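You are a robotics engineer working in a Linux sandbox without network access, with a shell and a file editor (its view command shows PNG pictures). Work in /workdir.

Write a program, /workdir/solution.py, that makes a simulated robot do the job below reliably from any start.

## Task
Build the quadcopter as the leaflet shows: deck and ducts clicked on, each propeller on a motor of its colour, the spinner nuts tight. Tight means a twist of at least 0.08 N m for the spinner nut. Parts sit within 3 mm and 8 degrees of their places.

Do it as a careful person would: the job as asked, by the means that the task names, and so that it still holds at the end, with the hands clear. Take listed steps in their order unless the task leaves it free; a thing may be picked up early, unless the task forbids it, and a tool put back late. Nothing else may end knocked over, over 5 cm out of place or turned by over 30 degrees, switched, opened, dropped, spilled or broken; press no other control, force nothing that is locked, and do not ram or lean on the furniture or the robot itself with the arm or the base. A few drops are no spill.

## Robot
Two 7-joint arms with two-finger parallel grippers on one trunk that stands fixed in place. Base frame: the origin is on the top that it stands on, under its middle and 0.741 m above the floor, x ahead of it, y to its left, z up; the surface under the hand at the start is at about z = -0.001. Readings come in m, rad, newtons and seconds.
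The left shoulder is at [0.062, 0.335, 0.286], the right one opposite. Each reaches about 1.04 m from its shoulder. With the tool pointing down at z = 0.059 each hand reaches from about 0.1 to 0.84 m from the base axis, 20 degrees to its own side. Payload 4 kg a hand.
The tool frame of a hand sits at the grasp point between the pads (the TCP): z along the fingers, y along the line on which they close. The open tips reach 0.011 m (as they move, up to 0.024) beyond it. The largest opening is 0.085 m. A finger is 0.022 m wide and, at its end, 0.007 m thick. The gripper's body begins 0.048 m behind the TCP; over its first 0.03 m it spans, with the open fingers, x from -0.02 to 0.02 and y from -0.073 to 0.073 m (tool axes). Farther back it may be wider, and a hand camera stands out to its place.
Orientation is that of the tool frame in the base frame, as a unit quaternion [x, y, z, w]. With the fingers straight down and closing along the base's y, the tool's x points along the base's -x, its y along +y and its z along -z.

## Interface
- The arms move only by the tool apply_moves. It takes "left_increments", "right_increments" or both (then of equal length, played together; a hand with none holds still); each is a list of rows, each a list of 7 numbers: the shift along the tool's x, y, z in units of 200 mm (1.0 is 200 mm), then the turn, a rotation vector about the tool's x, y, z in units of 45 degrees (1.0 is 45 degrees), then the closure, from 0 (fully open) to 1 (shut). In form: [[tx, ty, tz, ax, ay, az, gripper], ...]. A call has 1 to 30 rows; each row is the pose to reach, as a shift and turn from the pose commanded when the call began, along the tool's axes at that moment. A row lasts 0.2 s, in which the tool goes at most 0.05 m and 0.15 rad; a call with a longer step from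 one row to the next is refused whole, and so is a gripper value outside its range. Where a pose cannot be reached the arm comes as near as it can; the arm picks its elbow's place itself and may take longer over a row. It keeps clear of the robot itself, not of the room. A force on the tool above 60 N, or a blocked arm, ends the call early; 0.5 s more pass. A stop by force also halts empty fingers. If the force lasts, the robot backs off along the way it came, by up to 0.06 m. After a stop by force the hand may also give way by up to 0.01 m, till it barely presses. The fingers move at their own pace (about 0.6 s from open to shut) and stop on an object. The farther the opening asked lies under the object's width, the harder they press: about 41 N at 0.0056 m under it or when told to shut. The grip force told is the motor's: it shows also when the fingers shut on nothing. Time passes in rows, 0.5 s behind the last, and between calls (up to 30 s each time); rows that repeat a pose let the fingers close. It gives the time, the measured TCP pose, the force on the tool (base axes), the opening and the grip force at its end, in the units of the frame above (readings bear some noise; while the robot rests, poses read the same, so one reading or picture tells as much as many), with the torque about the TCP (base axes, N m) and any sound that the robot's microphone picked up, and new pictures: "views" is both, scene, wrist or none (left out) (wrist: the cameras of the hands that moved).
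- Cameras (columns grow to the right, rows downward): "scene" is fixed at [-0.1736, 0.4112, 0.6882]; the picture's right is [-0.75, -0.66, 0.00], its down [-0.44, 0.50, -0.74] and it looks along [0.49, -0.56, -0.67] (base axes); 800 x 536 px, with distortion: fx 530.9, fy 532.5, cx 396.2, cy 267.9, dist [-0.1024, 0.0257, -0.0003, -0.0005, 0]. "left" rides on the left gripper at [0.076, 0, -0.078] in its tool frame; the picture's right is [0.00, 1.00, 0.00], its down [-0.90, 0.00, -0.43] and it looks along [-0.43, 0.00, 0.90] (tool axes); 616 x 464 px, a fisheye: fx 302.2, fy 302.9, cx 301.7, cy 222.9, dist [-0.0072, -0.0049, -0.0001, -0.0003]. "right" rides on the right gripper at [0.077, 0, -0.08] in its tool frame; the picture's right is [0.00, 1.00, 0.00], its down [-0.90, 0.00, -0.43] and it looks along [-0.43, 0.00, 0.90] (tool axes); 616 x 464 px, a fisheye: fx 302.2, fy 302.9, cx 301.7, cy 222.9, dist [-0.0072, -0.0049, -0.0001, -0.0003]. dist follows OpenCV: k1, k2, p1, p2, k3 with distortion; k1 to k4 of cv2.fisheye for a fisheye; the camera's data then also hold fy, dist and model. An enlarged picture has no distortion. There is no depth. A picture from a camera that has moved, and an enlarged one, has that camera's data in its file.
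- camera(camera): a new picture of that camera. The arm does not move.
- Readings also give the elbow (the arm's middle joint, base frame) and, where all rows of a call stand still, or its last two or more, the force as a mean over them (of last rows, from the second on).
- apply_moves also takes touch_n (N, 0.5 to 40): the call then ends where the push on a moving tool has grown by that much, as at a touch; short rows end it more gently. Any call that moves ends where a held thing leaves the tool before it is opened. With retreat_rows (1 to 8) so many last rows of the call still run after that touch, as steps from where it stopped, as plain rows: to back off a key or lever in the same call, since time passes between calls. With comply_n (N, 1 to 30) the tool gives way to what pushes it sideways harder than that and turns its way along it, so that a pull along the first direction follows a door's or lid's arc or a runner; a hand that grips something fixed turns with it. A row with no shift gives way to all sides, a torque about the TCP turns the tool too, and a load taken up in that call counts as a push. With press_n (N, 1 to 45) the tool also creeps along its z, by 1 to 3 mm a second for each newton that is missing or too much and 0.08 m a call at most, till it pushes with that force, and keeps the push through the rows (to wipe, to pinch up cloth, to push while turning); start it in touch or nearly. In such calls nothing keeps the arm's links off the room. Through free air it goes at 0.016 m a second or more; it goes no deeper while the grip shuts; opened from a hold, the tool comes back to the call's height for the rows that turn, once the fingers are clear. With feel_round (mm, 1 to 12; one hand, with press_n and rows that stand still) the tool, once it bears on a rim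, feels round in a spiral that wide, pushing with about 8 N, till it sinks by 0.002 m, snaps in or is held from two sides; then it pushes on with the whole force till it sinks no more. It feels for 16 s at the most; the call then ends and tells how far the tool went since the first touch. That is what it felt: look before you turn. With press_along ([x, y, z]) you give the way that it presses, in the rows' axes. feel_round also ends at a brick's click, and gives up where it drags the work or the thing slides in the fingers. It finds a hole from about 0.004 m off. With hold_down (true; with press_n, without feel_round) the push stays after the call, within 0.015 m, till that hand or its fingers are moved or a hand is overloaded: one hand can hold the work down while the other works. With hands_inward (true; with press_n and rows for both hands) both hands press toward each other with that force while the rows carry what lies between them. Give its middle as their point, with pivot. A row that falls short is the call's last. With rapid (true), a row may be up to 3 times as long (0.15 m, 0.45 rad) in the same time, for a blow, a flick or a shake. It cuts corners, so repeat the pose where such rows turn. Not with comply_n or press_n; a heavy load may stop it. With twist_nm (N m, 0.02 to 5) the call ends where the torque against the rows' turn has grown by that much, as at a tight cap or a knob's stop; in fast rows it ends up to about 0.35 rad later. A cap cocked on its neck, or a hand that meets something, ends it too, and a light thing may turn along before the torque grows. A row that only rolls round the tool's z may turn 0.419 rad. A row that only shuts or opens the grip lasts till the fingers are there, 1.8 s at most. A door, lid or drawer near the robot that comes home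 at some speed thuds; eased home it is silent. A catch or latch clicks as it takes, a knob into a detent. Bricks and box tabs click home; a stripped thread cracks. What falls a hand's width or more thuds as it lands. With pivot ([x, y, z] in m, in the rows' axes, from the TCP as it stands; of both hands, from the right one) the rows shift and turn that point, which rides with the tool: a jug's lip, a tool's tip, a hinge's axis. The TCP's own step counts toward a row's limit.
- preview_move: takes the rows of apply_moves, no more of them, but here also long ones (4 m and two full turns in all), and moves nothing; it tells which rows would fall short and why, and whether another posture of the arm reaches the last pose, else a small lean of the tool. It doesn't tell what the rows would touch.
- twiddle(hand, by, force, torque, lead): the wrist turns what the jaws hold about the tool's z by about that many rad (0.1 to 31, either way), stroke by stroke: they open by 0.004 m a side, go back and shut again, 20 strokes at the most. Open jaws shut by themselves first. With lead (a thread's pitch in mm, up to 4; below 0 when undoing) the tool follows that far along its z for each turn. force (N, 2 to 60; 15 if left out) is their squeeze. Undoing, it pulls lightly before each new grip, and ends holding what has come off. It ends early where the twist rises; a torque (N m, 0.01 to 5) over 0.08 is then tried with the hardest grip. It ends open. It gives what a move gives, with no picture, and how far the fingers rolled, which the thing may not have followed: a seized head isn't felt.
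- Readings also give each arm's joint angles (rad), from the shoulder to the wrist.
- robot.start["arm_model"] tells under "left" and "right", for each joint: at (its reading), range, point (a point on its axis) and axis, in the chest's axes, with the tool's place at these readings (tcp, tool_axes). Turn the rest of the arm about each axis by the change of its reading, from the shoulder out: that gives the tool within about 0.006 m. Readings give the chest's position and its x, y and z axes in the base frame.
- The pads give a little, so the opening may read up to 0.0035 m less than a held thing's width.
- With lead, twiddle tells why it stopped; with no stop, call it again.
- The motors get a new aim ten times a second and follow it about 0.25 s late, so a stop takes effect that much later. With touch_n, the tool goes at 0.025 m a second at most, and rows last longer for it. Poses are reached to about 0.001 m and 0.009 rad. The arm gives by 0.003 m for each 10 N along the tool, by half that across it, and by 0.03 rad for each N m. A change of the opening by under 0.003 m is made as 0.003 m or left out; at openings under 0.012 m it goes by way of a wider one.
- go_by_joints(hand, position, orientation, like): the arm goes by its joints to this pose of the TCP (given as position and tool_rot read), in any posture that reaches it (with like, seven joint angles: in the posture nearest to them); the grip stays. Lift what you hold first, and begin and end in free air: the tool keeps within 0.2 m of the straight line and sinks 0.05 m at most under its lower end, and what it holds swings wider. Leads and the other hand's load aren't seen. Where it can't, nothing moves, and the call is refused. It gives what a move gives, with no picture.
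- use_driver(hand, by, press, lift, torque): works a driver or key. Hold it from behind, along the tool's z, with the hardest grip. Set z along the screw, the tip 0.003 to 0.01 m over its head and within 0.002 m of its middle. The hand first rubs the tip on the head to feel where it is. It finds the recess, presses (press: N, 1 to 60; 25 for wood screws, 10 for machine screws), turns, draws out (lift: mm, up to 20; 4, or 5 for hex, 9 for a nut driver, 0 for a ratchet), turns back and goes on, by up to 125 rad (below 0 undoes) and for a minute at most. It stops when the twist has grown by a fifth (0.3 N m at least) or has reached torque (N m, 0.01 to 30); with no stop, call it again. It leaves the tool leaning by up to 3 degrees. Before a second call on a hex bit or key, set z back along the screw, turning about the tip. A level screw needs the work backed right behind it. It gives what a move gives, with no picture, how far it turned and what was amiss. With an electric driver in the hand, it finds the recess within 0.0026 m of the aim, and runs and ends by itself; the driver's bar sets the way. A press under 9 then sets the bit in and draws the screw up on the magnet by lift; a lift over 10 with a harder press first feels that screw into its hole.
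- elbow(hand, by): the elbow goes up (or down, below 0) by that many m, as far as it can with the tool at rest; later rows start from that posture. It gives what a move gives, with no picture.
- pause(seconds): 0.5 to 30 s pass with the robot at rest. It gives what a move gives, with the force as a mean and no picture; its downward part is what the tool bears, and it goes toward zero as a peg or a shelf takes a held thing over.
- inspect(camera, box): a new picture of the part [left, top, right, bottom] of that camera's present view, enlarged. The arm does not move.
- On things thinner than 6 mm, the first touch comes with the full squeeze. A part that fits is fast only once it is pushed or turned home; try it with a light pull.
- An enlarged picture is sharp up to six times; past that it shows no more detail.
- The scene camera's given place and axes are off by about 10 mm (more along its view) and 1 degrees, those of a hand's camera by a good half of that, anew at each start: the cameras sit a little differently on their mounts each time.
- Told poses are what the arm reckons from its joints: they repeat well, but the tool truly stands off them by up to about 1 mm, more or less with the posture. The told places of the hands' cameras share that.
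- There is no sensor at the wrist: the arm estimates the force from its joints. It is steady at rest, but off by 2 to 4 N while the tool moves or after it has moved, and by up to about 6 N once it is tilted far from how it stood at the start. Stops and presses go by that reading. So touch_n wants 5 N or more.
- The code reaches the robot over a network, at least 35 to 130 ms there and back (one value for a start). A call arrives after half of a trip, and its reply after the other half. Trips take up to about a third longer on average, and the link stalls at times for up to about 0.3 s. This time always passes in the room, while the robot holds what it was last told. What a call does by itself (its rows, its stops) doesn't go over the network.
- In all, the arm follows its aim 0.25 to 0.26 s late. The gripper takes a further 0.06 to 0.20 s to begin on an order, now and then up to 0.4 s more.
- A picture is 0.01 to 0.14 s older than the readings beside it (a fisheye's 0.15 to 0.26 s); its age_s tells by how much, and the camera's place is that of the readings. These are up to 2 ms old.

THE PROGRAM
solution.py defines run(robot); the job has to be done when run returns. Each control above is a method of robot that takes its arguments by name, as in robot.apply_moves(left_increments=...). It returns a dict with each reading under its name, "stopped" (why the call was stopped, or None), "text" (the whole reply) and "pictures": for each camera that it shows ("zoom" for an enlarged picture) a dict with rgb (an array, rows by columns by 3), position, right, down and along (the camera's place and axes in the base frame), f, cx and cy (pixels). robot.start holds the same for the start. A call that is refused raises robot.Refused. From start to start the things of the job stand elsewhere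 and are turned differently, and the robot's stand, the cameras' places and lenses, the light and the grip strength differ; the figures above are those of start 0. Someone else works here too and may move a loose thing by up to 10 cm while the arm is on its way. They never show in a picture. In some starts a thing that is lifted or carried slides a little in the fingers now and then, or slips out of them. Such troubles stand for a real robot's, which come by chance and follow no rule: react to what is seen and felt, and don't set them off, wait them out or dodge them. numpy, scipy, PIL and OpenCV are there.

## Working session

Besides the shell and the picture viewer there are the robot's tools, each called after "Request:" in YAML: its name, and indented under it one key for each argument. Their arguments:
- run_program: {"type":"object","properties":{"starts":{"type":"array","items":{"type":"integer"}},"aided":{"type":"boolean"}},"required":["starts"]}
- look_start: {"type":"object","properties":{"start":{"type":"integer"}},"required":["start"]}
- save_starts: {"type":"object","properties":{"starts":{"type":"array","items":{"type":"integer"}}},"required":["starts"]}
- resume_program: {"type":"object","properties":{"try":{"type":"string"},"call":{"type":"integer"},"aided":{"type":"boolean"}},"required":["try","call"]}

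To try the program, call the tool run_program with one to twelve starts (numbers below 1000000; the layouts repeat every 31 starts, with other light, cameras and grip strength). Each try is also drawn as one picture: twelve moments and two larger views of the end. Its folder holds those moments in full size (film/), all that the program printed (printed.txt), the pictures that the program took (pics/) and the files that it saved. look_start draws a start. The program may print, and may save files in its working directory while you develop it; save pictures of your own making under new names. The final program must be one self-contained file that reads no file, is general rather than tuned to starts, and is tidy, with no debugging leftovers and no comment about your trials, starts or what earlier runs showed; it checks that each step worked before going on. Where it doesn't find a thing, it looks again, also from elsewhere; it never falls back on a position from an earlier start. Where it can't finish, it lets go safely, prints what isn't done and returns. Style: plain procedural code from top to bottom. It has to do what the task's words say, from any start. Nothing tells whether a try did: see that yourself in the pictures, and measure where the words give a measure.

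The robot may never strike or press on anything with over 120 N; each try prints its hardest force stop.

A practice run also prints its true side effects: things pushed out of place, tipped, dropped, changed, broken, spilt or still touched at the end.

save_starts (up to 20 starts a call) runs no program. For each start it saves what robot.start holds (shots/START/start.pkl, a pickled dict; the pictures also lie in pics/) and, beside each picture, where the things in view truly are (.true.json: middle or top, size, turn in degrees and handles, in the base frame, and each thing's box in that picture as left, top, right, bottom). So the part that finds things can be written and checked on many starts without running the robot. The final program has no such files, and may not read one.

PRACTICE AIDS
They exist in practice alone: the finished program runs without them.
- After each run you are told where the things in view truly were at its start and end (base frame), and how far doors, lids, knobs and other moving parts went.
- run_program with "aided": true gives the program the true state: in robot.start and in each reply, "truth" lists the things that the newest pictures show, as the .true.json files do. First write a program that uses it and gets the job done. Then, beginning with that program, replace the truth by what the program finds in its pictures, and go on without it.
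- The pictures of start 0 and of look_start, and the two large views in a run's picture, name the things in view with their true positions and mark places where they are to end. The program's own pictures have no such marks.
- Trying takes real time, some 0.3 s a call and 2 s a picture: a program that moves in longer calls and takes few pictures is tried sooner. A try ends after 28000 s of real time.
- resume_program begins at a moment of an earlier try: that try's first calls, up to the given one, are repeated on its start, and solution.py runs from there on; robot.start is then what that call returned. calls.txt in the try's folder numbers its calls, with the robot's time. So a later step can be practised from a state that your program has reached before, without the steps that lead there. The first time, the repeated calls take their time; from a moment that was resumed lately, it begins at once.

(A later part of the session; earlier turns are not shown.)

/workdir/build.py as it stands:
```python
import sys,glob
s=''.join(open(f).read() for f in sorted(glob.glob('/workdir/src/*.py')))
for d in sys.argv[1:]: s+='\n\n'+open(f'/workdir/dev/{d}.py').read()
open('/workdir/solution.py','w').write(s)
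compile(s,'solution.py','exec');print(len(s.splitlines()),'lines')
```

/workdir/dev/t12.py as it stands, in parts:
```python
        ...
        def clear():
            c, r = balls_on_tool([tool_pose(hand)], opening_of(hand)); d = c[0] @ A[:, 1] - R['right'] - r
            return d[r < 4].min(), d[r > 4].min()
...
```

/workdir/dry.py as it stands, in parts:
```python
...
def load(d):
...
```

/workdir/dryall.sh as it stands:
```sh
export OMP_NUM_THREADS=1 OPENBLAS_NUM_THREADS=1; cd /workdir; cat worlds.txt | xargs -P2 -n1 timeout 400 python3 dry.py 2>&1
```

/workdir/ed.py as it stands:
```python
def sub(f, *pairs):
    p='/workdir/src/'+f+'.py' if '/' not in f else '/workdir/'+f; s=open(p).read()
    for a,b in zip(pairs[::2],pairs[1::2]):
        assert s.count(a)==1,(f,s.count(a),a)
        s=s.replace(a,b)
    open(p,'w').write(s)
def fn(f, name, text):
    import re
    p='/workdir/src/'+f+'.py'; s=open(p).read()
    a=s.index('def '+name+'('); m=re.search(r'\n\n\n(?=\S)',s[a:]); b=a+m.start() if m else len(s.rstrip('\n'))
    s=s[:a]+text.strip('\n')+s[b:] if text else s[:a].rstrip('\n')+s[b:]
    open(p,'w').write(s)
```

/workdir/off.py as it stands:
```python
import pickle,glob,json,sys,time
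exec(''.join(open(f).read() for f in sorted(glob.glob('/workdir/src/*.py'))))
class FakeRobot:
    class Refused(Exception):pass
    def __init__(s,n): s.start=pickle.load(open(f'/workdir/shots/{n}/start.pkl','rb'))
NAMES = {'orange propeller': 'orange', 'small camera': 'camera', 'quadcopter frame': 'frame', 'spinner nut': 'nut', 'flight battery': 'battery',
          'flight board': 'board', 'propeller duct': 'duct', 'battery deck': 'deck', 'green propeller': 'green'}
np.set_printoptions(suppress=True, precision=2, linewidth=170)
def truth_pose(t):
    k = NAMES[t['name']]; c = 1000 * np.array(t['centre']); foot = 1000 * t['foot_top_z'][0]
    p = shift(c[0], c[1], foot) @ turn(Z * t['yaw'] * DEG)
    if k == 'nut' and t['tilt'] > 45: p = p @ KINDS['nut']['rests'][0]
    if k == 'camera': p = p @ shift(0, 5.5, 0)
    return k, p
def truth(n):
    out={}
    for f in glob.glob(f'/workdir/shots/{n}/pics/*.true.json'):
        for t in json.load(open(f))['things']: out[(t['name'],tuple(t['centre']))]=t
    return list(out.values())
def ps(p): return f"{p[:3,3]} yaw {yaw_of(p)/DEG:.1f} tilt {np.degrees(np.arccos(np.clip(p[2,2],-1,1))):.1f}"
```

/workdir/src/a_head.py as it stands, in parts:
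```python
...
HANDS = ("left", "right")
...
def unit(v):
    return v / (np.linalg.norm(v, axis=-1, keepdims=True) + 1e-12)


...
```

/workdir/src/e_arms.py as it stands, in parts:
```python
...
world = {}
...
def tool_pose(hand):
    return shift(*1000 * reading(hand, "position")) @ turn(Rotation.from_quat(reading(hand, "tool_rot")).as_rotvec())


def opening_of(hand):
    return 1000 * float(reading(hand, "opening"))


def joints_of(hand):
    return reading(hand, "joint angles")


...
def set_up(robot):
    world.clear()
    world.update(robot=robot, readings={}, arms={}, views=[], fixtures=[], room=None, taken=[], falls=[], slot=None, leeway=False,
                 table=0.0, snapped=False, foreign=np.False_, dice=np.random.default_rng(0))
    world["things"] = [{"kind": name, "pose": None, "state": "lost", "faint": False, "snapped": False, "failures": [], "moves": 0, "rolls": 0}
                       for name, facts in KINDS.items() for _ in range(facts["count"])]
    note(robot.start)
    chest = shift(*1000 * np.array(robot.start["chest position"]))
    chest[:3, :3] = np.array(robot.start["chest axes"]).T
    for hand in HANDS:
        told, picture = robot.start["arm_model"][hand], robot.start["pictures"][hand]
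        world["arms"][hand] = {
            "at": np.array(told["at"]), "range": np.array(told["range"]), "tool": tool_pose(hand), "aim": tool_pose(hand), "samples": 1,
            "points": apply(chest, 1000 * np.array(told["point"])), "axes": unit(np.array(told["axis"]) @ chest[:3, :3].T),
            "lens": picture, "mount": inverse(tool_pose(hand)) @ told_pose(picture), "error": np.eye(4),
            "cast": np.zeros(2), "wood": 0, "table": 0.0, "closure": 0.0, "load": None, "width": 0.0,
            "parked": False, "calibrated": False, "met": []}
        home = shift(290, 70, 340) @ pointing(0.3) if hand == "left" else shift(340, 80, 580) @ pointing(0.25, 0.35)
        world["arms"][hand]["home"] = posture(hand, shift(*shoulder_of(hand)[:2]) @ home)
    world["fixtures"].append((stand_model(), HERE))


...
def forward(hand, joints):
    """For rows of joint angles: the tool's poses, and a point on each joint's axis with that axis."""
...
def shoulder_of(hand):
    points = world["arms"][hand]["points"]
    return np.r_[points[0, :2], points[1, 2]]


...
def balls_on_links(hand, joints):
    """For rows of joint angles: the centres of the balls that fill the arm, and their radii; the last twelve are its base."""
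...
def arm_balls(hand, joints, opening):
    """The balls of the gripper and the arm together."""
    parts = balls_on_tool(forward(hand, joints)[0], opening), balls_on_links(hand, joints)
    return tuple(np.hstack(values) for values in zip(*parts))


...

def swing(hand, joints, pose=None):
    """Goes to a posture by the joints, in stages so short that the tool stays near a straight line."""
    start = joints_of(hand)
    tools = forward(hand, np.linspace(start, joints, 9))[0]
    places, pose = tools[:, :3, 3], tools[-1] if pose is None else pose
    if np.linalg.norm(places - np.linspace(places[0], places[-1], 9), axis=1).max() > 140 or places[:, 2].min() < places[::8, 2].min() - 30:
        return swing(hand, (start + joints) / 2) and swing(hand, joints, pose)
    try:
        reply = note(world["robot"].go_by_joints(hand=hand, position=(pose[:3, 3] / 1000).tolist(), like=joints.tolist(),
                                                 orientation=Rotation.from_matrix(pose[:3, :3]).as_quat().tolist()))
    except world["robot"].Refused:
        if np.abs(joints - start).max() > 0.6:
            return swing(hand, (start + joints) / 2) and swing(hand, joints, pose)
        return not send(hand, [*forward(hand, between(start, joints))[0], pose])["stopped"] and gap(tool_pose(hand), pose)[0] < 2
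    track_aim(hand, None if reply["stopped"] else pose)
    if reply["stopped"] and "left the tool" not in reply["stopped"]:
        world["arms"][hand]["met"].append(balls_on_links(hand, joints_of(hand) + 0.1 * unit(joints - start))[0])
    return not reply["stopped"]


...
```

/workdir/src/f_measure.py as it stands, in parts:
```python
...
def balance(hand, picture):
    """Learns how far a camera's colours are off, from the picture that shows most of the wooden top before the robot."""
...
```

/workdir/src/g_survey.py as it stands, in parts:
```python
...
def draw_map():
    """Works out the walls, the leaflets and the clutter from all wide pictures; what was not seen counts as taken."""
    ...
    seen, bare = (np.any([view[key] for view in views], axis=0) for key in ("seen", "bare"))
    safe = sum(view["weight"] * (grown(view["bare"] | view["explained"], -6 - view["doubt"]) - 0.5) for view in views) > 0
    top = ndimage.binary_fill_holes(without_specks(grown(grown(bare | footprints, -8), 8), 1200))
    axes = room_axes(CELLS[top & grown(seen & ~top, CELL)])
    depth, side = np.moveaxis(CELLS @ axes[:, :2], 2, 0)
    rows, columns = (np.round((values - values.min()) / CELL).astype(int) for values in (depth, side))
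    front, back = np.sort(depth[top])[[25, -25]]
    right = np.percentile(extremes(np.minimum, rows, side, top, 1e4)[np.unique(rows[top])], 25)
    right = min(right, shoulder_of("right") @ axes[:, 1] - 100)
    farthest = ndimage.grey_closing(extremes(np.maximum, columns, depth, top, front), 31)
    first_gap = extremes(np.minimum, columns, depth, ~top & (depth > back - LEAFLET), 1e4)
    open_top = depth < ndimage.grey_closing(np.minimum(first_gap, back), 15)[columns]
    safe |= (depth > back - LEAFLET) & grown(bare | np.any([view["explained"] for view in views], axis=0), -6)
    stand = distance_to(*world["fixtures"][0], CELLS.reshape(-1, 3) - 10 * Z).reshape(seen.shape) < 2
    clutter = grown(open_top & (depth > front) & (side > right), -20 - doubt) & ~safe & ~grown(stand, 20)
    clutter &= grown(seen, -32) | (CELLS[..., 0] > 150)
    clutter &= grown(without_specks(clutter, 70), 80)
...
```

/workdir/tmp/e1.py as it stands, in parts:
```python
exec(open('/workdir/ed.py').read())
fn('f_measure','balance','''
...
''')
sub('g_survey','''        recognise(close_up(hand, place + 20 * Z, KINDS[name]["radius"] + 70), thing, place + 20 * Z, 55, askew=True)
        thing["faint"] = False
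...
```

```bash
cd /workdir && cat > tmp/e2.py <<'E'
exec(open('/workdir/ed.py').read())
sub('e_arms','''        world["arms"][hand]["met"].append(balls_on_links(hand, joints_of(hand) + 0.1 * unit(joints - start))[0])
''','''        note_contact(hand, joints - start)
''','''def swing(hand, joints, pose=None):''','''def note_contact(hand, heading):
    """Bars the posture in which an arm has met something. What it meets high up and beyond the right shoulder is the wall."""
    world["arms"][hand]["met"].append(balls_on_links(hand, joints_of(hand) + 0.1 * unit(heading))[0])
    if world["room"] is not None and tool_pose(hand)[2, 3] > 220:
        way, (centres, radii) = world["room"]["axes"][:, 1], arm_balls(hand, joints_of(hand), opening_of(hand))
        outmost = (centres[0] @ way - radii).min()
        if outmost < shoulder_of("right") @ way - 85:
            world["wall"] = max(world["wall"], outmost)
            draw_map()


def swing(hand, joints, pose=None):''',
'''slot=None, leeway=False,
                 table=0.0,''','''slot=None, leeway=False,
                 table=0.0, wall=-np.inf,''')
sub('g_survey','''right = min(right, shoulder_of''','''right = min(max(right, world["wall"]), shoulder_of''')
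E
python3 tmp/e2.py; grep -n "start15\|start46\|start77" worlds.txt; cat > tmp/c.py <<'E'
exec(open('/workdir/off.py').read())
for d in ('runs/031_start46','runs/042_start77'):
    world.clear(); world.update(pickle.load(open(d+'/world.pkl','rb')))
    way=world['room']['axes'][:,1]; print(world['room']['right'], shoulder_of('right')@way)
j=world['arms']['right']['home']+0.2*np.array([-1.02,-0.05,0.15,0.16,0.05,-0.06,-0.06])
print(forward('right',j)[0][0][:3,3]); c,r=arm_balls('right',j,85); d=c[0]@way-r; print(d.min(), c[0,d.argmin()], r[d.argmin()])
E
python3 tmp/c.py
```

```text
16:runs/020_start15
-444.6857074735111 -335.05760819181114
-748.5966063837203 -335.1765577523772
[ 406.04 -334.53  572.76]
-463.5762682272121 [ 399.31 -401.94  612.89] 8.5
```

```bash
cd /workdir && cat > tmp/c.py <<'E'
exec(open('/workdir/off.py').read())
np.set_printoptions(precision=3)
for n in range(31):
    r=FakeRobot(n); set_up(r); o=[]
    for h in HANDS:
        balance(h,r.start['pictures'][h]); o+=[world['arms'][h]['wood'],world['arms'][h]['cast']]
    print(n,*o)
E
python3 tmp/c.py; (bash dryall.sh > tmp/dryall.txt 2>&1 &)
```

```text
0 3104 [-0.04   0.026] 2832 [-0.018  0.04 ]
1 7135 [-0.037  0.101] 2949 [-0.05   0.112]
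2 7979 [-0.11   0.044] 3921 [-0.031  0.066]
3 5261 [ 0.073 -0.018] 6415 [-0.014  0.074]
4 7187 [-0.056  0.133] 3734 [-0.055  0.127]
5 7256 [-0.076  0.114] 3601 [-0.015  0.085]
6 2788 [-0.059  0.091] 4074 [-0.014  0.01 ]
7 6983 [ 0.009 -0.001] 2178 [-0.054  0.091]
8 2771 [0.011 0.002] 4860 [-0.012  0.04 ]
9 7595 [-0.034  0.071] 4369 [-0.026  0.075]
10 5598 [ 0.07  -0.051] 5001 [ 0.059 -0.025]
11 3276 [-0.028  0.045] 6078 [-0.007  0.045]
12 2474 [-0.066  0.134] 2970 [-0.068  0.145]
13 6339 [ 0.048 -0.105] 3235 [ 0.054 -0.107]
14 5067 [-0.013 -0.021] 6830 [-0.03   0.014]
15 6306 [ 0.026 -0.075] 7305 [ 0.039 -0.048]
16 6925 [ 0.004 -0.001] 4507 [-0.003  0.03 ]
17 3369 [0.066 0.057] 1430 [-0.03   0.135]
18 5283 [-0.013  0.047] 5632 [-0.073  0.097]
19 2913 [-0.032  0.04 ] 4559 [-0.027  0.041]
20 3020 [-0.022  0.091] 5200 [0.053 0.052]
21 7222 [ 0.034 -0.029] 5004 [ 0.03  -0.001]
22 7475 [ 0.069 -0.011] 8655 [ 0.054 -0.022]
23 7295 [-0.009  0.053] 1898 [-0.064  0.102]
24 3214 [-0.009 -0.005] 2862 [-0.016  0.002]
25 2720 [-0.023  0.083] 3136 [-0.107  0.125]
26 3097 [-0.029  0.066] 7154 [-0.036  0.09 ]
27 5049 [-0.054  0.026] 4605 [ 0.041 -0.003]
28 5747 [0.011 0.057] 8633 [-0.019  0.091]
29 2896 [ 0.008 -0.004] 7779 [ 0.028 -0.006]
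30 4835 [-0.011 -0.026] 8523 [-0.006 -0.007]
```

```bash
cd /workdir && sleep 560; cat tmp/dryall.txt | cut -c1-150 | tail -40
```

```text
4_start0   ok  cpu 37 robot 1511 wall 6 r:deck.r r:batt.l nut moves 4
4_start1   ok  cpu 53 robot 1646 wall 4 r:boar.l s:SLIDE lee:16 lee:16 nut moves 7
5_start2   ok  cpu 51 robot 1511 wall 2 r:deck.r nut moves 7
4_start3   ok  cpu 39 robot 1508 wall 3 r:fram.r r:deck.l s:SLIDE lee:16 lee:16 nut moves 5
4_start4   ok  cpu 45 robot 1540 wall 3 r:came.r r:duct.l nut moves 6
7_start5   ok  cpu 48 robot 1570 wall 3 r:fram.l r:came.l r:deck~r nut moves 6
5_start6   ok  cpu 37 robot 1530 wall 3 r:fram.l r:deck.r r:batt.l nut moves 4
5_start8   ok  cpu 36 robot 1475 wall 5 s:SLIDE lee:19 lee:16 nut moves 5
7_start7   ok  cpu 69 robot 1679 wall 3 r:fram.r r:boar.r r:deck.r r:gree.r r:duct.l s:SLIDE lee:23 lee:16 nut moves 7
5_start9   ok  cpu 41 robot 1550 wall 3 r:deck~r nut moves 6
_start10   ok  cpu 44 robot 1517 wall 4 r:deck.r nut moves 7
_start11   ok  cpu 47 robot 1682 wall 2 r:fram.l r:boar.r r:deck.r s:SLIDE lee:23 lee:16 nut moves 8
_start12   ok  cpu 58 robot 1788 wall 2 r:fram.r r:came.r r:duct.r r:gree.r r:oran~r r:gree.r s:ROLL nut moves 7
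_start13   ok  cpu 50 robot 1520 wall 3 r:deck.l nut moves 7
_start14   ok  cpu 45 robot 1496 wall 7 r:deck.l nut moves 6
_start15   ok  cpu 48 robot 1526 wall 4  nut moves 7
_start16   ok  cpu 50 robot 1581 wall 3 r:fram.l r:came~r r:deck~r nut moves 6
_start17   ok  cpu 46 robot 1622 wall 3 r:fram.r r:came.r r:deck.r s:SLIDE lee:16 lee:16 nut moves 6
_start18   ok  cpu 38 robot 1494 wall 3 s:SLIDE lee:19 lee:16 nut moves 6
_start19   ok  cpu 47 robot 1545 wall 6 r:deck.r s:SLIDE lee:16 lee:16 nut moves 6
_start20   ok  cpu 42 robot 1584 wall 2 r:deck.l s:ROLL nut moves 6
_start21   ok  cpu 42 robot 1563 wall 3 r:fram.l r:deck.r s:ROLL nut moves 7
_start22   ok  cpu 46 robot 1542 wall 2 r:fram.l nut moves 8
```

```bash
cd /workdir && sleep 240; cat tmp/dryall.txt | cut -c1-150 | tail -8; python3 build.py dbg
```

```text
_start23   ok  cpu 37 robot 1532 wall 3 r:deck~r nut moves 5
_start24   ok  cpu 59 robot 1611 wall 5 r:boar~r r:deck.l nut moves 6
_start26   ok  cpu 37 robot 1472 wall 2 r:fram.l nut moves 5
_start27   ok  cpu 41 robot 1451 wall 14  nut moves 6
_start28   ok  cpu 38 robot 1447 wall 2 lee:19 lee:16 nut moves 6
_start29   ok  cpu 48 robot 1572 wall 7 r:came.r r:boar.r r:deck.r nut moves 5
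_start30   ok  cpu 50 robot 1544 wall 2 r:fram.l r:deck.l nut moves 7
_start25   ok  cpu 83 robot 1814 wall 3 r:boar.r r:batt.r r:fram.r r:duct.r r:duct.r r:duct.r nut moves 7
2525 lines
```

Request:
run_program:
  starts: [62,94,126,96,66,98,99,69,70,71,72,75]

```text
start 62: the program ran to its end; ended at 2112 s after 767 calls; force stops 0; side effects: none; picture: runs/043_start62/film.png
truly, at the start (base frame, m): quadcopter frame middle [0.28, -0.137, 0.015], turned 176.0 degrees; flight board middle [0.466, -0.154, 0.0], turned -152.0 degrees; small camera middle [0.466, -0.422, 0.007], turned -12.0 degrees; flight battery middle [0.353, -0.458, 0.007], turned -156.0 degrees; orange propeller middle [0.403, -0.307, 0.013], turned -81.0 degrees; green propeller middle [0.444, -0.301, 0.013], turned -81.0 degrees; green propeller middle [0.486, -0.294, 0.013], turned -81.0 degrees; orange propeller middle [0.527, -0.288, 0.013], turned -81.0 degrees; battery deck middle [0.199, -0.378, 0.0], turned -95.0 degrees; propeller duct middle [0.176, 0.156, 0.007], turned -45.0 degrees; propeller duct middle [0.202, 0.025, 0.007], turned -161.0 degrees; propeller duct middle [0.454, 0.214, 0.007], turned 77.0 degrees; propeller duct middle [0.422, -0.008, 0.007], turned 6.0 degrees; spinner nut middle [0.511, -0.202, 0.001], turned 163.0 degrees; spinner nut middle [0.303, -0.331, 0.001], turned 11.0 degrees; spinner nut middle [0.504, -0.008, 0.001], turned -85.0 degrees
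truly, at the end (base frame, m): quadcopter frame middle [0.281, -0.136, 0.015], turned 174.0 degrees; flight board middle [0.281, -0.14, 0.016], turned 174.0 degrees; small camera middle [0.288, -0.079, 0.019], turned 173.0 degrees; flight battery middle [0.281, -0.14, 0.048], turned 173.0 degrees; orange propeller middle [0.208, -0.178, 0.024], turned 84.0 degrees; green propeller middle [0.343, -0.193, 0.024], turned 83.0 degrees; green propeller middle [0.219, -0.079, 0.024], turned -97.0 degrees; orange propeller middle [0.354, -0.094, 0.024], turned -96.0 degrees; battery deck middle [0.281, -0.14, 0.038], turned 173.0 degrees; propeller duct middle [0.208, -0.178, 0.019], turned -7.0 degrees; propeller duct middle [0.219, -0.079, 0.019], turned -96.0 degrees; propeller duct middle [0.344, -0.193, 0.019], turned -95.0 degrees; propeller duct middle [0.355, -0.094, 0.019], turned -96.0 degrees; spinner nut middle [0.344, -0.193, 0.04], turned -111.0 degrees; spinner nut middle [0.208, -0.178, 0.04], turned -113.0 degrees; spinner nut middle [0.355, -0.094, 0.04], turned -150.0 degrees
The quadcopter is built.

start 94: the program ran to its end; ended at 2494 s after 961 calls; force stops 0; side effects: none; picture: runs/043_start94/film.png
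truly, at the start (base frame, m): quadcopter frame middle [0.309, -0.173, 0.015], turned -101.0 degrees; flight board middle [0.22, -0.451, 0.0], turned -37.0 degrees; small camera middle [0.172, -0.363, 0.007], turned 23.0 degrees; flight battery middle [0.434, -0.469, 0.007], turned 161.0 degrees; orange propeller middle [0.259, -0.359, 0.013], turned -100.0 degrees; green propeller middle [0.3, -0.366, 0.013], turned -100.0 degrees; green propeller middle [0.341, -0.373, 0.013], turned -100.0 degrees; orange propeller middle [0.383, -0.38, 0.013], turned -100.0 degrees; battery deck middle [0.138, -0.188, 0.0], turned 123.0 degrees; propeller duct middle [0.148, -0.006, 0.006], turned 52.0 degrees; propeller duct middle [0.175, 0.174, 0.006], turned 44.0 degrees; propeller duct middle [0.515, 0.103, 0.006], turned 34.0 degrees; propeller duct middle [0.323, 0.026, 0.006], turned 4.0 degrees; spinner nut middle [0.334, -0.478, 0.001], turned -9.0 degrees; spinner nut middle [0.527, -0.476, 0.001], turned 146.0 degrees; spinner nut middle [0.283, -0.287, 0.001], turned -43.0 degrees
truly, at the end (base frame, m): quadcopter frame middle [0.309, -0.168, 0.015], turned -106.0 degrees; small camera middle [0.254, -0.152, 0.019], turned -106.0 degrees; flight battery middle [0.314, -0.169, 0.048], turned 73.0 degrees; orange propeller middle [0.28, -0.089, 0.024], turned -16.0 degrees; green propeller middle [0.242, -0.219, 0.024], turned -16.0 degrees; green propeller middle [0.376, -0.117, 0.024], turned 163.0 degrees; orange propeller middle [0.338, -0.248, 0.024], turned 164.0 degrees; battery deck middle [0.313, -0.169, 0.038], turned 74.0 degrees; propeller duct middle [0.281, -0.089, 0.019], turned 74.0 degrees; propeller duct middle [0.338, -0.248, 0.019], turned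 73.0 degrees; propeller duct middle [0.377, -0.117, 0.019], turned -16.0 degrees; propeller duct middle [0.242, -0.219, 0.019], turned 73.0 degrees; spinner nut middle [0.281, -0.089, 0.039], turned -49.0 degrees; spinner nut middle [0.242, -0.219, 0.039], turned -139.0 degrees; spinner nut middle [0.338, -0.248, 0.039], turned 77.0 degrees; spinner nut middle [-0.023, -0.451, 0.001], turned 48.0 degrees
Not fitted: spinner nut.

start 126: the program ran to its end; ended at 2153 s after 782 calls; force stops 0; side effects: none; picture: runs/043_start126/film.png
truly, at the start (base frame, m): quadcopter frame middle [0.322, -0.07, 0.018], turned -86.0 degrees; flight board middle [0.189, 0.0, 0.003], turned 155.0 degrees; small camera middle [0.51, -0.112, 0.01], turned 6.0 degrees; flight battery middle [0.058, -0.211, 0.01], turned -111.0 degrees; orange propeller middle [0.296, -0.266, 0.016], turned -88.0 degrees; green propeller middle [0.338, -0.265, 0.016], turned -88.0 degrees; green propeller middle [0.38, -0.263, 0.016], turned -88.0 degrees; orange propeller middle [0.422, -0.262, 0.016], turned -88.0 degrees; battery deck middle [0.308, -0.354, 0.003], turned -85.0 degrees; propeller duct middle [0.332, 0.235, 0.009], turned -10.0 degrees; propeller duct middle [0.324, 0.095, 0.009], turned 112.0 degrees; propeller duct middle [0.564, 0.259, 0.009], turned -100.0 degrees; propeller duct middle [0.448, 0.091, 0.009], turned -102.0 degrees; spinner nut middle [0.474, -0.066, 0.004], turned 28.0 degrees; spinner nut middle [0.487, -0.001, 0.004], turned -19.0 degrees; spinner nut middle [0.421, -0.076, 0.004], turned 12.0 degrees
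truly, at the end (base frame, m): quadcopter frame middle [0.322, -0.069, 0.018], turned -92.0 degrees; small camera middle [0.265, -0.068, 0.022], turned -92.0 degrees; flight battery middle [0.327, -0.07, 0.051], turned 88.0 degrees; orange propeller middle [0.275, 0.0, 0.027], turned -2.0 degrees; green propeller middle [0.375, -0.003, 0.027], turned 177.0 degrees; green propeller middle [0.27, -0.135, 0.027], turned -2.0 degrees; orange propeller middle [0.37, -0.139, 0.027], turned -2.0 degrees; battery deck middle [0.326, -0.069, 0.041], turned -92.0 degrees; propeller duct middle [0.37, -0.139, 0.021], turned 88.0 degrees; propeller duct middle [0.27, -0.135, 0.021], turned 178.0 degrees; propeller duct middle [0.275, 0.001, 0.021], turned 178.0 degrees; propeller duct middle [0.375, -0.003, 0.021], turned 178.0 degrees; spinner nut middle [0.375, -0.003, 0.042], turned 14.0 degrees; spinner nut middle [0.27, -0.135, 0.042], turned -95.0 degrees; spinner nut middle [0.37, -0.139, 0.042], turned -42.0 degrees; spinner nut middle [0.275, 0.001, 0.042], turned -17.0 degrees
The quadcopter is built.

start 96: the program ran to its end; ended at 2101 s after 815 calls; force stops 0; side effects: none; picture: runs/043_start96/film.png
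truly, at the start (base frame, m): quadcopter frame middle [0.38, -0.046, 0.012], turned -69.0 degrees; flight board middle [0.188, -0.117, -0.003], turned -122.0 degrees; small camera middle [0.521, -0.058, 0.004], turned -96.0 degrees; flight battery middle [0.506, -0.285, 0.004], turned 19.0 degrees; orange propeller middle [0.381, -0.21, 0.011], turned -78.0 degrees; green propeller middle [0.422, -0.201, 0.011], turned -78.0 degrees; green propeller middle [0.463, -0.192, 0.011], turned -78.0 degrees; orange propeller middle [0.504, -0.183, 0.011], turned -78.0 degrees; battery deck middle [0.319, -0.342, -0.003], turned -125.0 degrees; propeller duct middle [0.219, 0.255, 0.004], turned 180.0 degrees; propeller duct middle [0.2, -0.011, 0.004], turned -72.0 degrees; propeller duct middle [0.572, 0.268, 0.004], turned 46.0 degrees; propeller duct middle [0.323, 0.126, 0.004], turned -65.0 degrees; spinner nut middle [0.172, -0.235, -0.002], turned 71.0 degrees; spinner nut middle [0.5, 0.056, -0.002], turned 81.0 degrees; spinner nut middle [0.703, -0.289, -0.002], turned -51.0 degrees
truly, at the end (base frame, m): quadcopter frame middle [0.366, -0.035, 0.012], turned -74.0 degrees; flight board middle [0.37, -0.033, 0.013], turned -74.0 degrees; small camera middle [0.31, -0.05, 0.016], turned -74.0 degrees; flight battery middle [0.37, -0.034, 0.045], turned -74.0 degrees; orange propeller middle [0.432, -0.087, 0.022], turned -165.0 degrees; green propeller middle [0.395, 0.044, 0.022], turned -164.0 degrees; green propeller middle [0.336, -0.114, 0.022], turned 16.0 degrees; orange propeller middle [0.299, 0.017, 0.022], turned 16.0 degrees; battery deck middle [0.369, -0.034, 0.035], turned 106.0 degrees; propeller duct middle [0.336, -0.114, 0.016], turned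 -165.0 degrees; propeller duct middle [0.299, 0.017, 0.016], turned -74.0 degrees; propeller duct middle [0.395, 0.044, 0.016], turned -74.0 degrees; propeller duct middle [0.432, -0.087, 0.016], turned 16.0 degrees; spinner nut middle [0.395, 0.044, 0.037], turned -96.0 degrees; spinner nut middle [0.299, 0.017, 0.037], turned 58.0 degrees; spinner nut middle [0.336, -0.114, 0.037], turned -168.0 degrees
The quadcopter is built.

start 66: the program ran to its end; ended at 2235 s after 835 calls; force stops 0; side effects: none; picture: runs/043_start66/film.png
truly, at the start (base frame, m): quadcopter frame middle [0.424, -0.365, 0.014], turned -86.0 degrees; flight board middle [0.475, -0.692, -0.001], turned -126.0 degrees; small camera middle [0.131, -0.477, 0.006], turned 94.0 degrees; flight battery middle [0.135, -0.648, 0.006], turned 125.0 degrees; orange propeller middle [0.357, -0.591, 0.012], turned -83.0 degrees; green propeller middle [0.399, -0.586, 0.012], turned -83.0 degrees; green propeller middle [0.441, -0.581, 0.012], turned -83.0 degrees; orange propeller middle [0.482, -0.575, 0.012], turned -83.0 degrees; battery deck middle [0.303, -0.487, -0.001], turned 102.0 degrees; propeller duct middle [0.24, -0.116, 0.006], turned -67.0 degrees; propeller duct middle [0.182, -0.308, 0.006], turned 12.0 degrees; propeller duct middle [0.508, -0.037, 0.006], turned -102.0 degrees; propeller duct middle [0.374, -0.198, 0.006], turned -167.0 degrees; spinner nut middle [0.31, -0.698, 0.0], turned -69.0 degrees; spinner nut middle [0.466, -0.483, 0.0], turned 178.0 degrees; spinner nut middle [0.286, -0.375, 0.0], turned 130.0 degrees
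truly, at the end (base frame, m): quadcopter frame middle [0.401, -0.355, 0.014], turned -90.0 degrees; flight board middle [0.405, -0.355, 0.015], turned 91.0 degrees; small camera middle [0.343, -0.355, 0.018], turned -90.0 degrees; flight battery middle [0.405, -0.355, 0.047], turned -89.0 degrees; orange propeller middle [0.451, -0.423, 0.023], turned -180.0 degrees; green propeller middle [0.45, -0.286, 0.023], turned 1.0 degrees; green propeller middle [0.351, -0.423, 0.023], turned 1.0 degrees; orange propeller middle [0.35, -0.287, 0.023], turned 1.0 degrees; battery deck middle [0.405, -0.355, 0.037], turned 90.0 degrees; propeller duct middle [0.451, -0.423, 0.018], turned -90.0 degrees; propeller duct middle [0.351, -0.423, 0.018], turned 90.0 degrees; propeller duct middle [0.45, -0.287, 0.018], turned 92.0 degrees; propeller duct middle [0.35, -0.287, 0.018], turned 179.0 degrees; spinner nut middle [0.35, -0.287, 0.039], turned 177.0 degrees; spinner nut middle [0.451, -0.423, 0.039], turned 2.0 degrees; spinner nut middle [0.45, -0.287, 0.039], turned 92.0 degrees
The quadcopter is built.

start 98: the program ran to its end; ended at 2176 s after 843 calls; force stops 0; side effects: none; picture: runs/043_start98/film.png
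truly, at the start (base frame, m): quadcopter frame middle [0.323, -0.305, 0.018], turned -97.0 degrees; flight board middle [0.18, -0.342, 0.003], turned -73.0 degrees; small camera middle [0.237, -0.563, 0.01], turned -101.0 degrees; flight battery middle [0.404, -0.582, 0.01], turned 99.0 degrees; orange propeller middle [0.235, -0.454, 0.016], turned -103.0 degrees; green propeller middle [0.275, -0.463, 0.016], turned -103.0 degrees; green propeller middle [0.316, -0.473, 0.016], turned -103.0 degrees; orange propeller middle [0.357, -0.483, 0.016], turned -103.0 degrees; battery deck middle [0.064, -0.477, 0.003], turned -27.0 degrees; propeller duct middle [0.333, 0.021, 0.009], turned -99.0 degrees; propeller duct middle [0.108, -0.145, 0.009], turned 178.0 degrees; propeller duct middle [0.438, -0.071, 0.009], turned 22.0 degrees; propeller duct middle [0.259, -0.099, 0.009], turned 51.0 degrees; spinner nut middle [0.073, -0.405, 0.004], turned -5.0 degrees; spinner nut middle [0.168, -0.282, 0.004], turned -53.0 degrees; spinner nut middle [0.433, -0.33, 0.004], turned -100.0 degrees
truly, at the end (base frame, m): quadcopter frame middle [0.32, -0.252, 0.018], turned -101.0 degrees; flight board middle [0.324, -0.253, 0.019], turned 79.0 degrees; small camera middle [0.264, -0.241, 0.022], turned -101.0 degrees; flight battery middle [0.325, -0.253, 0.051], turned 79.0 degrees; orange propeller middle [0.283, -0.176, 0.027], turned -10.0 degrees; green propeller middle [0.258, -0.31, 0.027], turned 170.0 degrees; green propeller middle [0.382, -0.195, 0.027], turned 170.0 degrees; orange propeller middle [0.357, -0.328, 0.027], turned -7.0 degrees; battery deck middle [0.324, -0.253, 0.041], turned -101.0 degrees; propeller duct middle [0.382, -0.195, 0.021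], turned 170.0 degrees; propeller duct middle [0.258, -0.31, 0.021], turned -101.0 degrees; propeller duct middle [0.357, -0.328, 0.021], turned 79.0 degrees; propeller duct middle [0.284, -0.176, 0.021], turned 80.0 degrees; spinner nut middle [0.284, -0.176, 0.042], turned -76.0 degrees; spinner nut middle [0.382, -0.195, 0.042], turned -19.0 degrees; spinner nut middle [0.357, -0.328, 0.042], turned -40.0 degrees
The quadcopter is built.

start 99: the program ran to its end; ended at 1997 s after 773 calls; force stops 0; side effects: none; picture: runs/043_start99/film.png
truly, at the start (base frame, m): quadcopter frame middle [0.229, -0.189, 0.017], turned 40.0 degrees; flight board middle [0.318, -0.564, 0.002], turned -177.0 degrees; small camera middle [0.338, -0.339, 0.009], turned -160.0 degrees; flight battery middle [0.178, -0.48, 0.009], turned 42.0 degrees; orange propeller middle [0.35, -0.451, 0.016], turned -83.0 degrees; green propeller middle [0.392, -0.446, 0.016], turned -83.0 degrees; green propeller middle [0.434, -0.44, 0.016], turned -83.0 degrees; orange propeller middle [0.475, -0.435, 0.016], turned -83.0 degrees; battery deck middle [0.669, -0.448, 0.002], turned -111.0 degrees; propeller duct middle [0.252, 0.048, 0.009], turned 106.0 degrees; propeller duct middle [0.478, -0.296, 0.009], turned -71.0 degrees; propeller duct middle [0.449, 0.112, 0.009], turned 88.0 degrees; propeller duct middle [0.44, -0.029, 0.009], turned 26.0 degrees; spinner nut middle [0.436, -0.214, 0.004], turned 77.0 degrees; spinner nut middle [0.54, -0.438, 0.004], turned 106.0 degrees; spinner nut middle [0.246, -0.32, 0.004], turned 59.0 degrees
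truly, at the end (base frame, m): quadcopter frame middle [0.236, -0.137, 0.017], turned 34.0 degrees; flight board middle [0.234, -0.133, 0.018], turned -146.0 degrees; small camera middle [0.268, -0.184, 0.021], turned 34.0 degrees; flight battery middle [0.234, -0.134, 0.051], turned -147.0 degrees; orange propeller middle [0.207, -0.216, 0.027], turned 124.0 degrees; green propeller middle [0.32, -0.14, 0.027], turned 124.0 degrees; green propeller middle [0.152, -0.133, 0.027], turned -56.0 degrees; orange propeller middle [0.265, -0.057, 0.027], turned -57.0 degrees; battery deck middle [0.234, -0.133, 0.041], turned 33.0 degrees; propeller duct middle [0.207, -0.216, 0.021], turned -147.0 degrees; propeller duct middle [0.32, -0.141, 0.021], turned 123.0 degrees; propeller duct middle [0.265, -0.057, 0.021], turned 34.0 degrees; propeller duct middle [0.152, -0.133, 0.021], turned 33.0 degrees; spinner nut middle [0.152, -0.133, 0.042], turned 96.0 degrees; spinner nut middle [0.265, -0.057, 0.042], turned 48.0 degrees; spinner nut middle [0.32, -0.141, 0.042], turned 41.0 degrees
The quadcopter is built.

start 69: the program ran to its end; ended at 2203 s after 868 calls; force stops 0; side effects: none; picture: runs/043_start69/film.png
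truly, at the start (base frame, m): quadcopter frame middle [0.271, -0.513, 0.012], turned -97.0 degrees; flight board middle [0.157, -0.437, -0.003], turned 44.0 degrees; small camera middle [0.195, -0.631, 0.004], turned 84.0 degrees; flight battery middle [0.052, -0.654, 0.004], turned -18.0 degrees; orange propeller middle [0.236, -0.723, 0.011], turned -92.0 degrees; green propeller middle [0.278, -0.724, 0.011], turned -92.0 degrees; green propeller middle [0.32, -0.725, 0.011], turned -92.0 degrees; orange propeller middle [0.362, -0.726, 0.011], turned -92.0 degrees; battery deck middle [0.096, -0.518, -0.003], turned 45.0 degrees; propeller duct middle [0.257, -0.198, 0.004], turned 78.0 degrees; propeller duct middle [0.221, -0.324, 0.004], turned 36.0 degrees; propeller duct middle [0.489, -0.287, 0.004], turned 8.0 degrees; propeller duct middle [0.355, -0.345, 0.004], turned -110.0 degrees; spinner nut middle [0.404, -0.588, -0.002], turned -128.0 degrees; spinner nut middle [0.398, -0.513, -0.002], turned 96.0 degrees; spinner nut middle [0.147, -0.736, -0.002], turned -78.0 degrees
truly, at the end (base frame, m): quadcopter frame middle [0.341, -0.538, 0.012], turned -101.0 degrees; flight board middle [0.345, -0.539, 0.013], turned 78.0 degrees; small camera middle [0.285, -0.527, 0.016], turned -102.0 degrees; flight battery middle [0.346, -0.539, 0.045], turned 79.0 degrees; orange propeller middle [0.377, -0.614, 0.022], turned 168.0 degrees; green propeller middle [0.404, -0.48, 0.022], turned 163.0 degrees; green propeller middle [0.279, -0.595, 0.022], turned -12.0 degrees; orange propeller middle [0.305, -0.461, 0.022], turned -11.0 degrees; battery deck middle [0.345, -0.538, 0.035], turned 79.0 degrees; propeller duct middle [0.306, -0.461, 0.016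], turned 79.0 degrees; propeller duct middle [0.279, -0.595, 0.016], turned -11.0 degrees; propeller duct middle [0.377, -0.614, 0.016], turned 79.0 degrees; propeller duct middle [0.404, -0.481, 0.016], turned 170.0 degrees; spinner nut middle [0.404, -0.481, 0.037], turned 71.0 degrees; spinner nut middle [0.377, -0.614, 0.037], turned 8.0 degrees; spinner nut middle [0.306, -0.461, 0.037], turned 38.0 degrees
The quadcopter is built.

start 70: the program ran to its end; ended at 2017 s after 734 calls; force stops 0; side effects: none; picture: runs/043_start70/film.png
truly, at the start (base frame, m): quadcopter frame middle [0.388, 0.01, 0.02], turned -75.0 degrees; flight board middle [0.544, -0.273, 0.005], turned -19.0 degrees; small camera middle [0.183, -0.093, 0.012], turned -52.0 degrees; flight battery middle [0.126, -0.174, 0.012], turned -49.0 degrees; orange propeller middle [0.312, -0.221, 0.019], turned -78.0 degrees; green propeller middle [0.353, -0.212, 0.019], turned -78.0 degrees; green propeller middle [0.394, -0.203, 0.019], turned -78.0 degrees; orange propeller middle [0.435, -0.194, 0.019], turned -78.0 degrees; battery deck middle [0.168, -0.012, 0.005], turned -102.0 degrees; propeller duct middle [0.205, 0.253, 0.012], turned -102.0 degrees; propeller duct middle [0.152, 0.099, 0.012], turned -23.0 degrees; propeller duct middle [0.444, 0.299, 0.012], turned 18.0 degrees; propeller duct middle [0.364, 0.168, 0.012], turned -77.0 degrees; spinner nut middle [0.384, -0.122, 0.007], turned -1.0 degrees; spinner nut middle [0.267, -0.046, 0.007], turned 150.0 degrees; spinner nut middle [0.252, -0.113, 0.007], turned 77.0 degrees
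truly, at the end (base frame, m): quadcopter frame middle [0.387, 0.005, 0.02], turned -81.0 degrees; flight board middle [0.39, 0.005, 0.021], turned -81.0 degrees; small camera middle [0.33, -0.005, 0.024], turned -81.0 degrees; flight battery middle [0.391, 0.005, 0.053], turned 99.0 degrees; orange propeller middle [0.447, -0.054, 0.03], turned -171.0 degrees; green propeller middle [0.425, 0.08, 0.03], turned -171.0 degrees; green propeller middle [0.349, -0.071, 0.03], turned 9.0 degrees; orange propeller middle [0.327, 0.064, 0.03], turned 8.0 degrees; battery deck middle [0.391, 0.005, 0.043], turned -81.0 degrees; propeller duct middle [0.327, 0.063, 0.024], turned -171.0 degrees; propeller duct middle [0.349, -0.071, 0.024], turned -82.0 degrees; propeller duct middle [0.447, -0.054, 0.024], turned -170.0 degrees; propeller duct middle [0.425, 0.08, 0.024], turned -170.0 degrees; spinner nut middle [0.447, -0.054, 0.045], turned -78.0 degrees; spinner nut middle [0.327, 0.063, 0.045], turned 100.0 degrees; spinner nut middle [0.425, 0.08, 0.045], turned 107.0 degrees
The quadcopter is built.

start 71: the program ran to its end; ended at 2061 s after 761 calls; force stops 0; side effects: none; picture: runs/043_start71/film.png
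truly, at the start (base frame, m): quadcopter frame middle [0.36, -0.213, 0.018], turned 8.0 degrees; flight board middle [0.176, -0.202, 0.003], turned 91.0 degrees; small camera middle [0.347, -0.464, 0.01], turned 137.0 degrees; flight battery middle [0.582, -0.517, 0.01], turned -91.0 degrees; orange propeller middle [0.404, -0.384, 0.016], turned -94.0 degrees; green propeller middle [0.445, -0.387, 0.016], turned -94.0 degrees; green propeller middle [0.487, -0.39, 0.016], turned -94.0 degrees; orange propeller middle [0.529, -0.392, 0.016], turned -94.0 degrees; battery deck middle [0.125, -0.462, 0.003], turned 44.0 degrees; propeller duct middle [0.214, -0.084, 0.01], turned 147.0 degrees; propeller duct middle [0.204, -0.342, 0.01], turned -84.0 degrees; propeller duct middle [0.41, 0.068, 0.01], turned -71.0 degrees; propeller duct middle [0.423, -0.048, 0.01], turned 0.0 degrees; spinner nut middle [0.493, -0.236, 0.004], turned 85.0 degrees; spinner nut middle [0.284, -0.374, 0.004], turned -140.0 degrees; spinner nut middle [0.293, -0.451, 0.004], turned 76.0 degrees
truly, at the end (base frame, m): quadcopter frame middle [0.361, -0.205, 0.018], turned -1.0 degrees; flight board middle [0.361, -0.201, 0.019], turned 179.0 degrees; small camera middle [0.36, -0.263, 0.022], turned -1.0 degrees; flight battery middle [0.362, -0.201, 0.051], turned 179.0 degrees; orange propeller middle [0.292, -0.254, 0.027], turned 90.0 degrees; green propeller middle [0.294, -0.154, 0.027], turned -91.0 degrees; green propeller middle [0.428, -0.257, 0.027], turned 89.0 degrees; orange propeller middle [0.43, -0.157, 0.027], turned -91.0 degrees; battery deck middle [0.361, -0.201, 0.041], turned 179.0 degrees; propeller duct middle [0.292, -0.254, 0.022], turned -91.0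 degrees; propeller duct middle [0.428, -0.257, 0.022], turned 89.0 degrees; propeller duct middle [0.294, -0.154, 0.022], turned -91.0 degrees; propeller duct middle [0.43, -0.157, 0.022], turned 178.0 degrees; spinner nut middle [0.43, -0.157, 0.043], turned -118.0 degrees; spinner nut middle [0.292, -0.254, 0.043], turned -67.0 degrees; spinner nut middle [0.294, -0.154, 0.043], turned 37.0 degrees
The quadcopter is built.

start 72: the program ran to its end; ended at 2047 s after 780 calls; force stops 0; side effects: none; picture: runs/043_start72/film.png
truly, at the start (base frame, m): quadcopter frame middle [0.36, -0.112, 0.014], turned -78.0 degrees; flight board middle [0.142, -0.251, -0.001], turned 75.0 degrees; small camera middle [0.322, -0.438, 0.006], turned 31.0 degrees; flight battery middle [0.432, 0.037, 0.006], turned -152.0 degrees; orange propeller middle [0.398, -0.275, 0.013], turned -94.0 degrees; green propeller middle [0.44, -0.279, 0.013], turned -94.0 degrees; green propeller middle [0.482, -0.282, 0.013], turned -94.0 degrees; orange propeller middle [0.524, -0.285, 0.013], turned -94.0 degrees; battery deck middle [0.192, -0.395, -0.001], turned -78.0 degrees; propeller duct middle [0.254, 0.189, 0.006], turned 19.0 degrees; propeller duct middle [0.295, 0.065, 0.006], turned 21.0 degrees; propeller duct middle [0.138, -0.006, 0.006], turned 73.0 degrees; propeller duct middle [0.165, -0.142, 0.006], turned 44.0 degrees; spinner nut middle [0.406, 0.112, 0.001], turned -142.0 degrees; spinner nut middle [0.338, -0.341, 0.001], turned -172.0 degrees; spinner nut middle [0.494, -0.053, 0.001], turned 15.0 degrees
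truly, at the end (base frame, m): quadcopter frame middle [0.362, -0.112, 0.014], turned -81.0 degrees; flight board middle [0.366, -0.111, 0.015], turned -81.0 degrees; small camera middle [0.305, -0.121, 0.018], turned -81.0 degrees; flight battery middle [0.366, -0.111, 0.048], turned 99.0 degrees; orange propeller middle [0.302, -0.052, 0.024], turned -171.0 degrees; green propeller middle [0.4, -0.036, 0.024], turned 10.0 degrees; green propeller middle [0.323, -0.187, 0.024], turned -171.0 degrees; orange propeller middle [0.422, -0.171, 0.024], turned -170.0 degrees; battery deck middle [0.366, -0.111, 0.038], turned 99.0 degrees; propeller duct middle [0.323, -0.187, 0.018], turned 9.0 degrees; propeller duct middle [0.422, -0.171, 0.018], turned 99.0 degrees; propeller duct middle [0.301, -0.052, 0.018], turned -171.0 degrees; propeller duct middle [0.4, -0.036, 0.018], turned 9.0 degrees; spinner nut middle [0.422, -0.171, 0.039], turned -132.0 degrees; spinner nut middle [0.4, -0.036, 0.039], turned -49.0 degrees; spinner nut middle [0.323, -0.187, 0.039], turned 17.0 degrees
The quadcopter is built.

start 75: the program ran to its end; ended at 2268 s after 883 calls; force stops 0; side effects: none; picture: runs/043_start75/film.png
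truly, at the start (base frame, m): quadcopter frame middle [0.411, -0.056, 0.012], turned -81.0 degrees; flight board middle [0.257, -0.157, -0.003], turned 149.0 degrees; small camera middle [0.377, 0.065, 0.004], turned -36.0 degrees; flight battery middle [0.116, -0.183, 0.004], turned 49.0 degrees; orange propeller middle [0.377, -0.321, 0.011], turned -65.0 degrees; green propeller middle [0.416, -0.303, 0.011], turned -65.0 degrees; green propeller middle [0.454, -0.286, 0.011], turned -65.0 degrees; orange propeller middle [0.492, -0.268, 0.011], turned -65.0 degrees; battery deck middle [0.216, -0.314, -0.003], turned -145.0 degrees; propeller duct middle [0.124, 0.207, 0.004], turned -53.0 degrees; propeller duct middle [0.128, -0.002, 0.004], turned 93.0 degrees; propeller duct middle [0.406, 0.244, 0.004], turned -96.0 degrees; propeller duct middle [0.468, 0.132, 0.004], turned -167.0 degrees; spinner nut middle [0.538, -0.161, -0.002], turned 84.0 degrees; spinner nut middle [0.322, -0.203, -0.002], turned -87.0 degrees; spinner nut middle [0.252, -0.053, -0.002], turned -8.0 degrees
truly, at the end (base frame, m): quadcopter frame middle [0.408, -0.051, 0.012], turned -87.0 degrees; flight board middle [0.412, -0.051, 0.013], turned 93.0 degrees; small camera middle [0.351, -0.054, 0.016], turned -87.0 degrees; flight battery middle [0.412, -0.052, 0.045], turned 93.0 degrees; orange propeller middle [0.354, 0.014, 0.022], turned -177.0 degrees; green propeller middle [0.361, -0.122, 0.022], turned 3.0 degrees; green propeller middle [0.454, 0.019, 0.022], turned -178.0 degrees; orange propeller middle [0.461, -0.117, 0.022], turned -177.0 degrees; battery deck middle [0.412, -0.051, 0.035], turned -87.0 degrees; propeller duct middle [0.361, -0.122, 0.016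], turned -88.0 degrees; propeller duct middle [0.354, 0.014, 0.016], turned -177.0 degrees; propeller duct middle [0.454, 0.019, 0.016], turned -177.0 degrees; propeller duct middle [0.461, -0.117, 0.016], turned 4.0 degrees; spinner nut middle [0.361, -0.122, 0.037], turned -134.0 degrees; spinner nut middle [0.454, 0.019, 0.037], turned 179.0 degrees; spinner nut middle [0.461, -0.117, 0.037], turned -10.0 degrees
The quadcopter is built.
```

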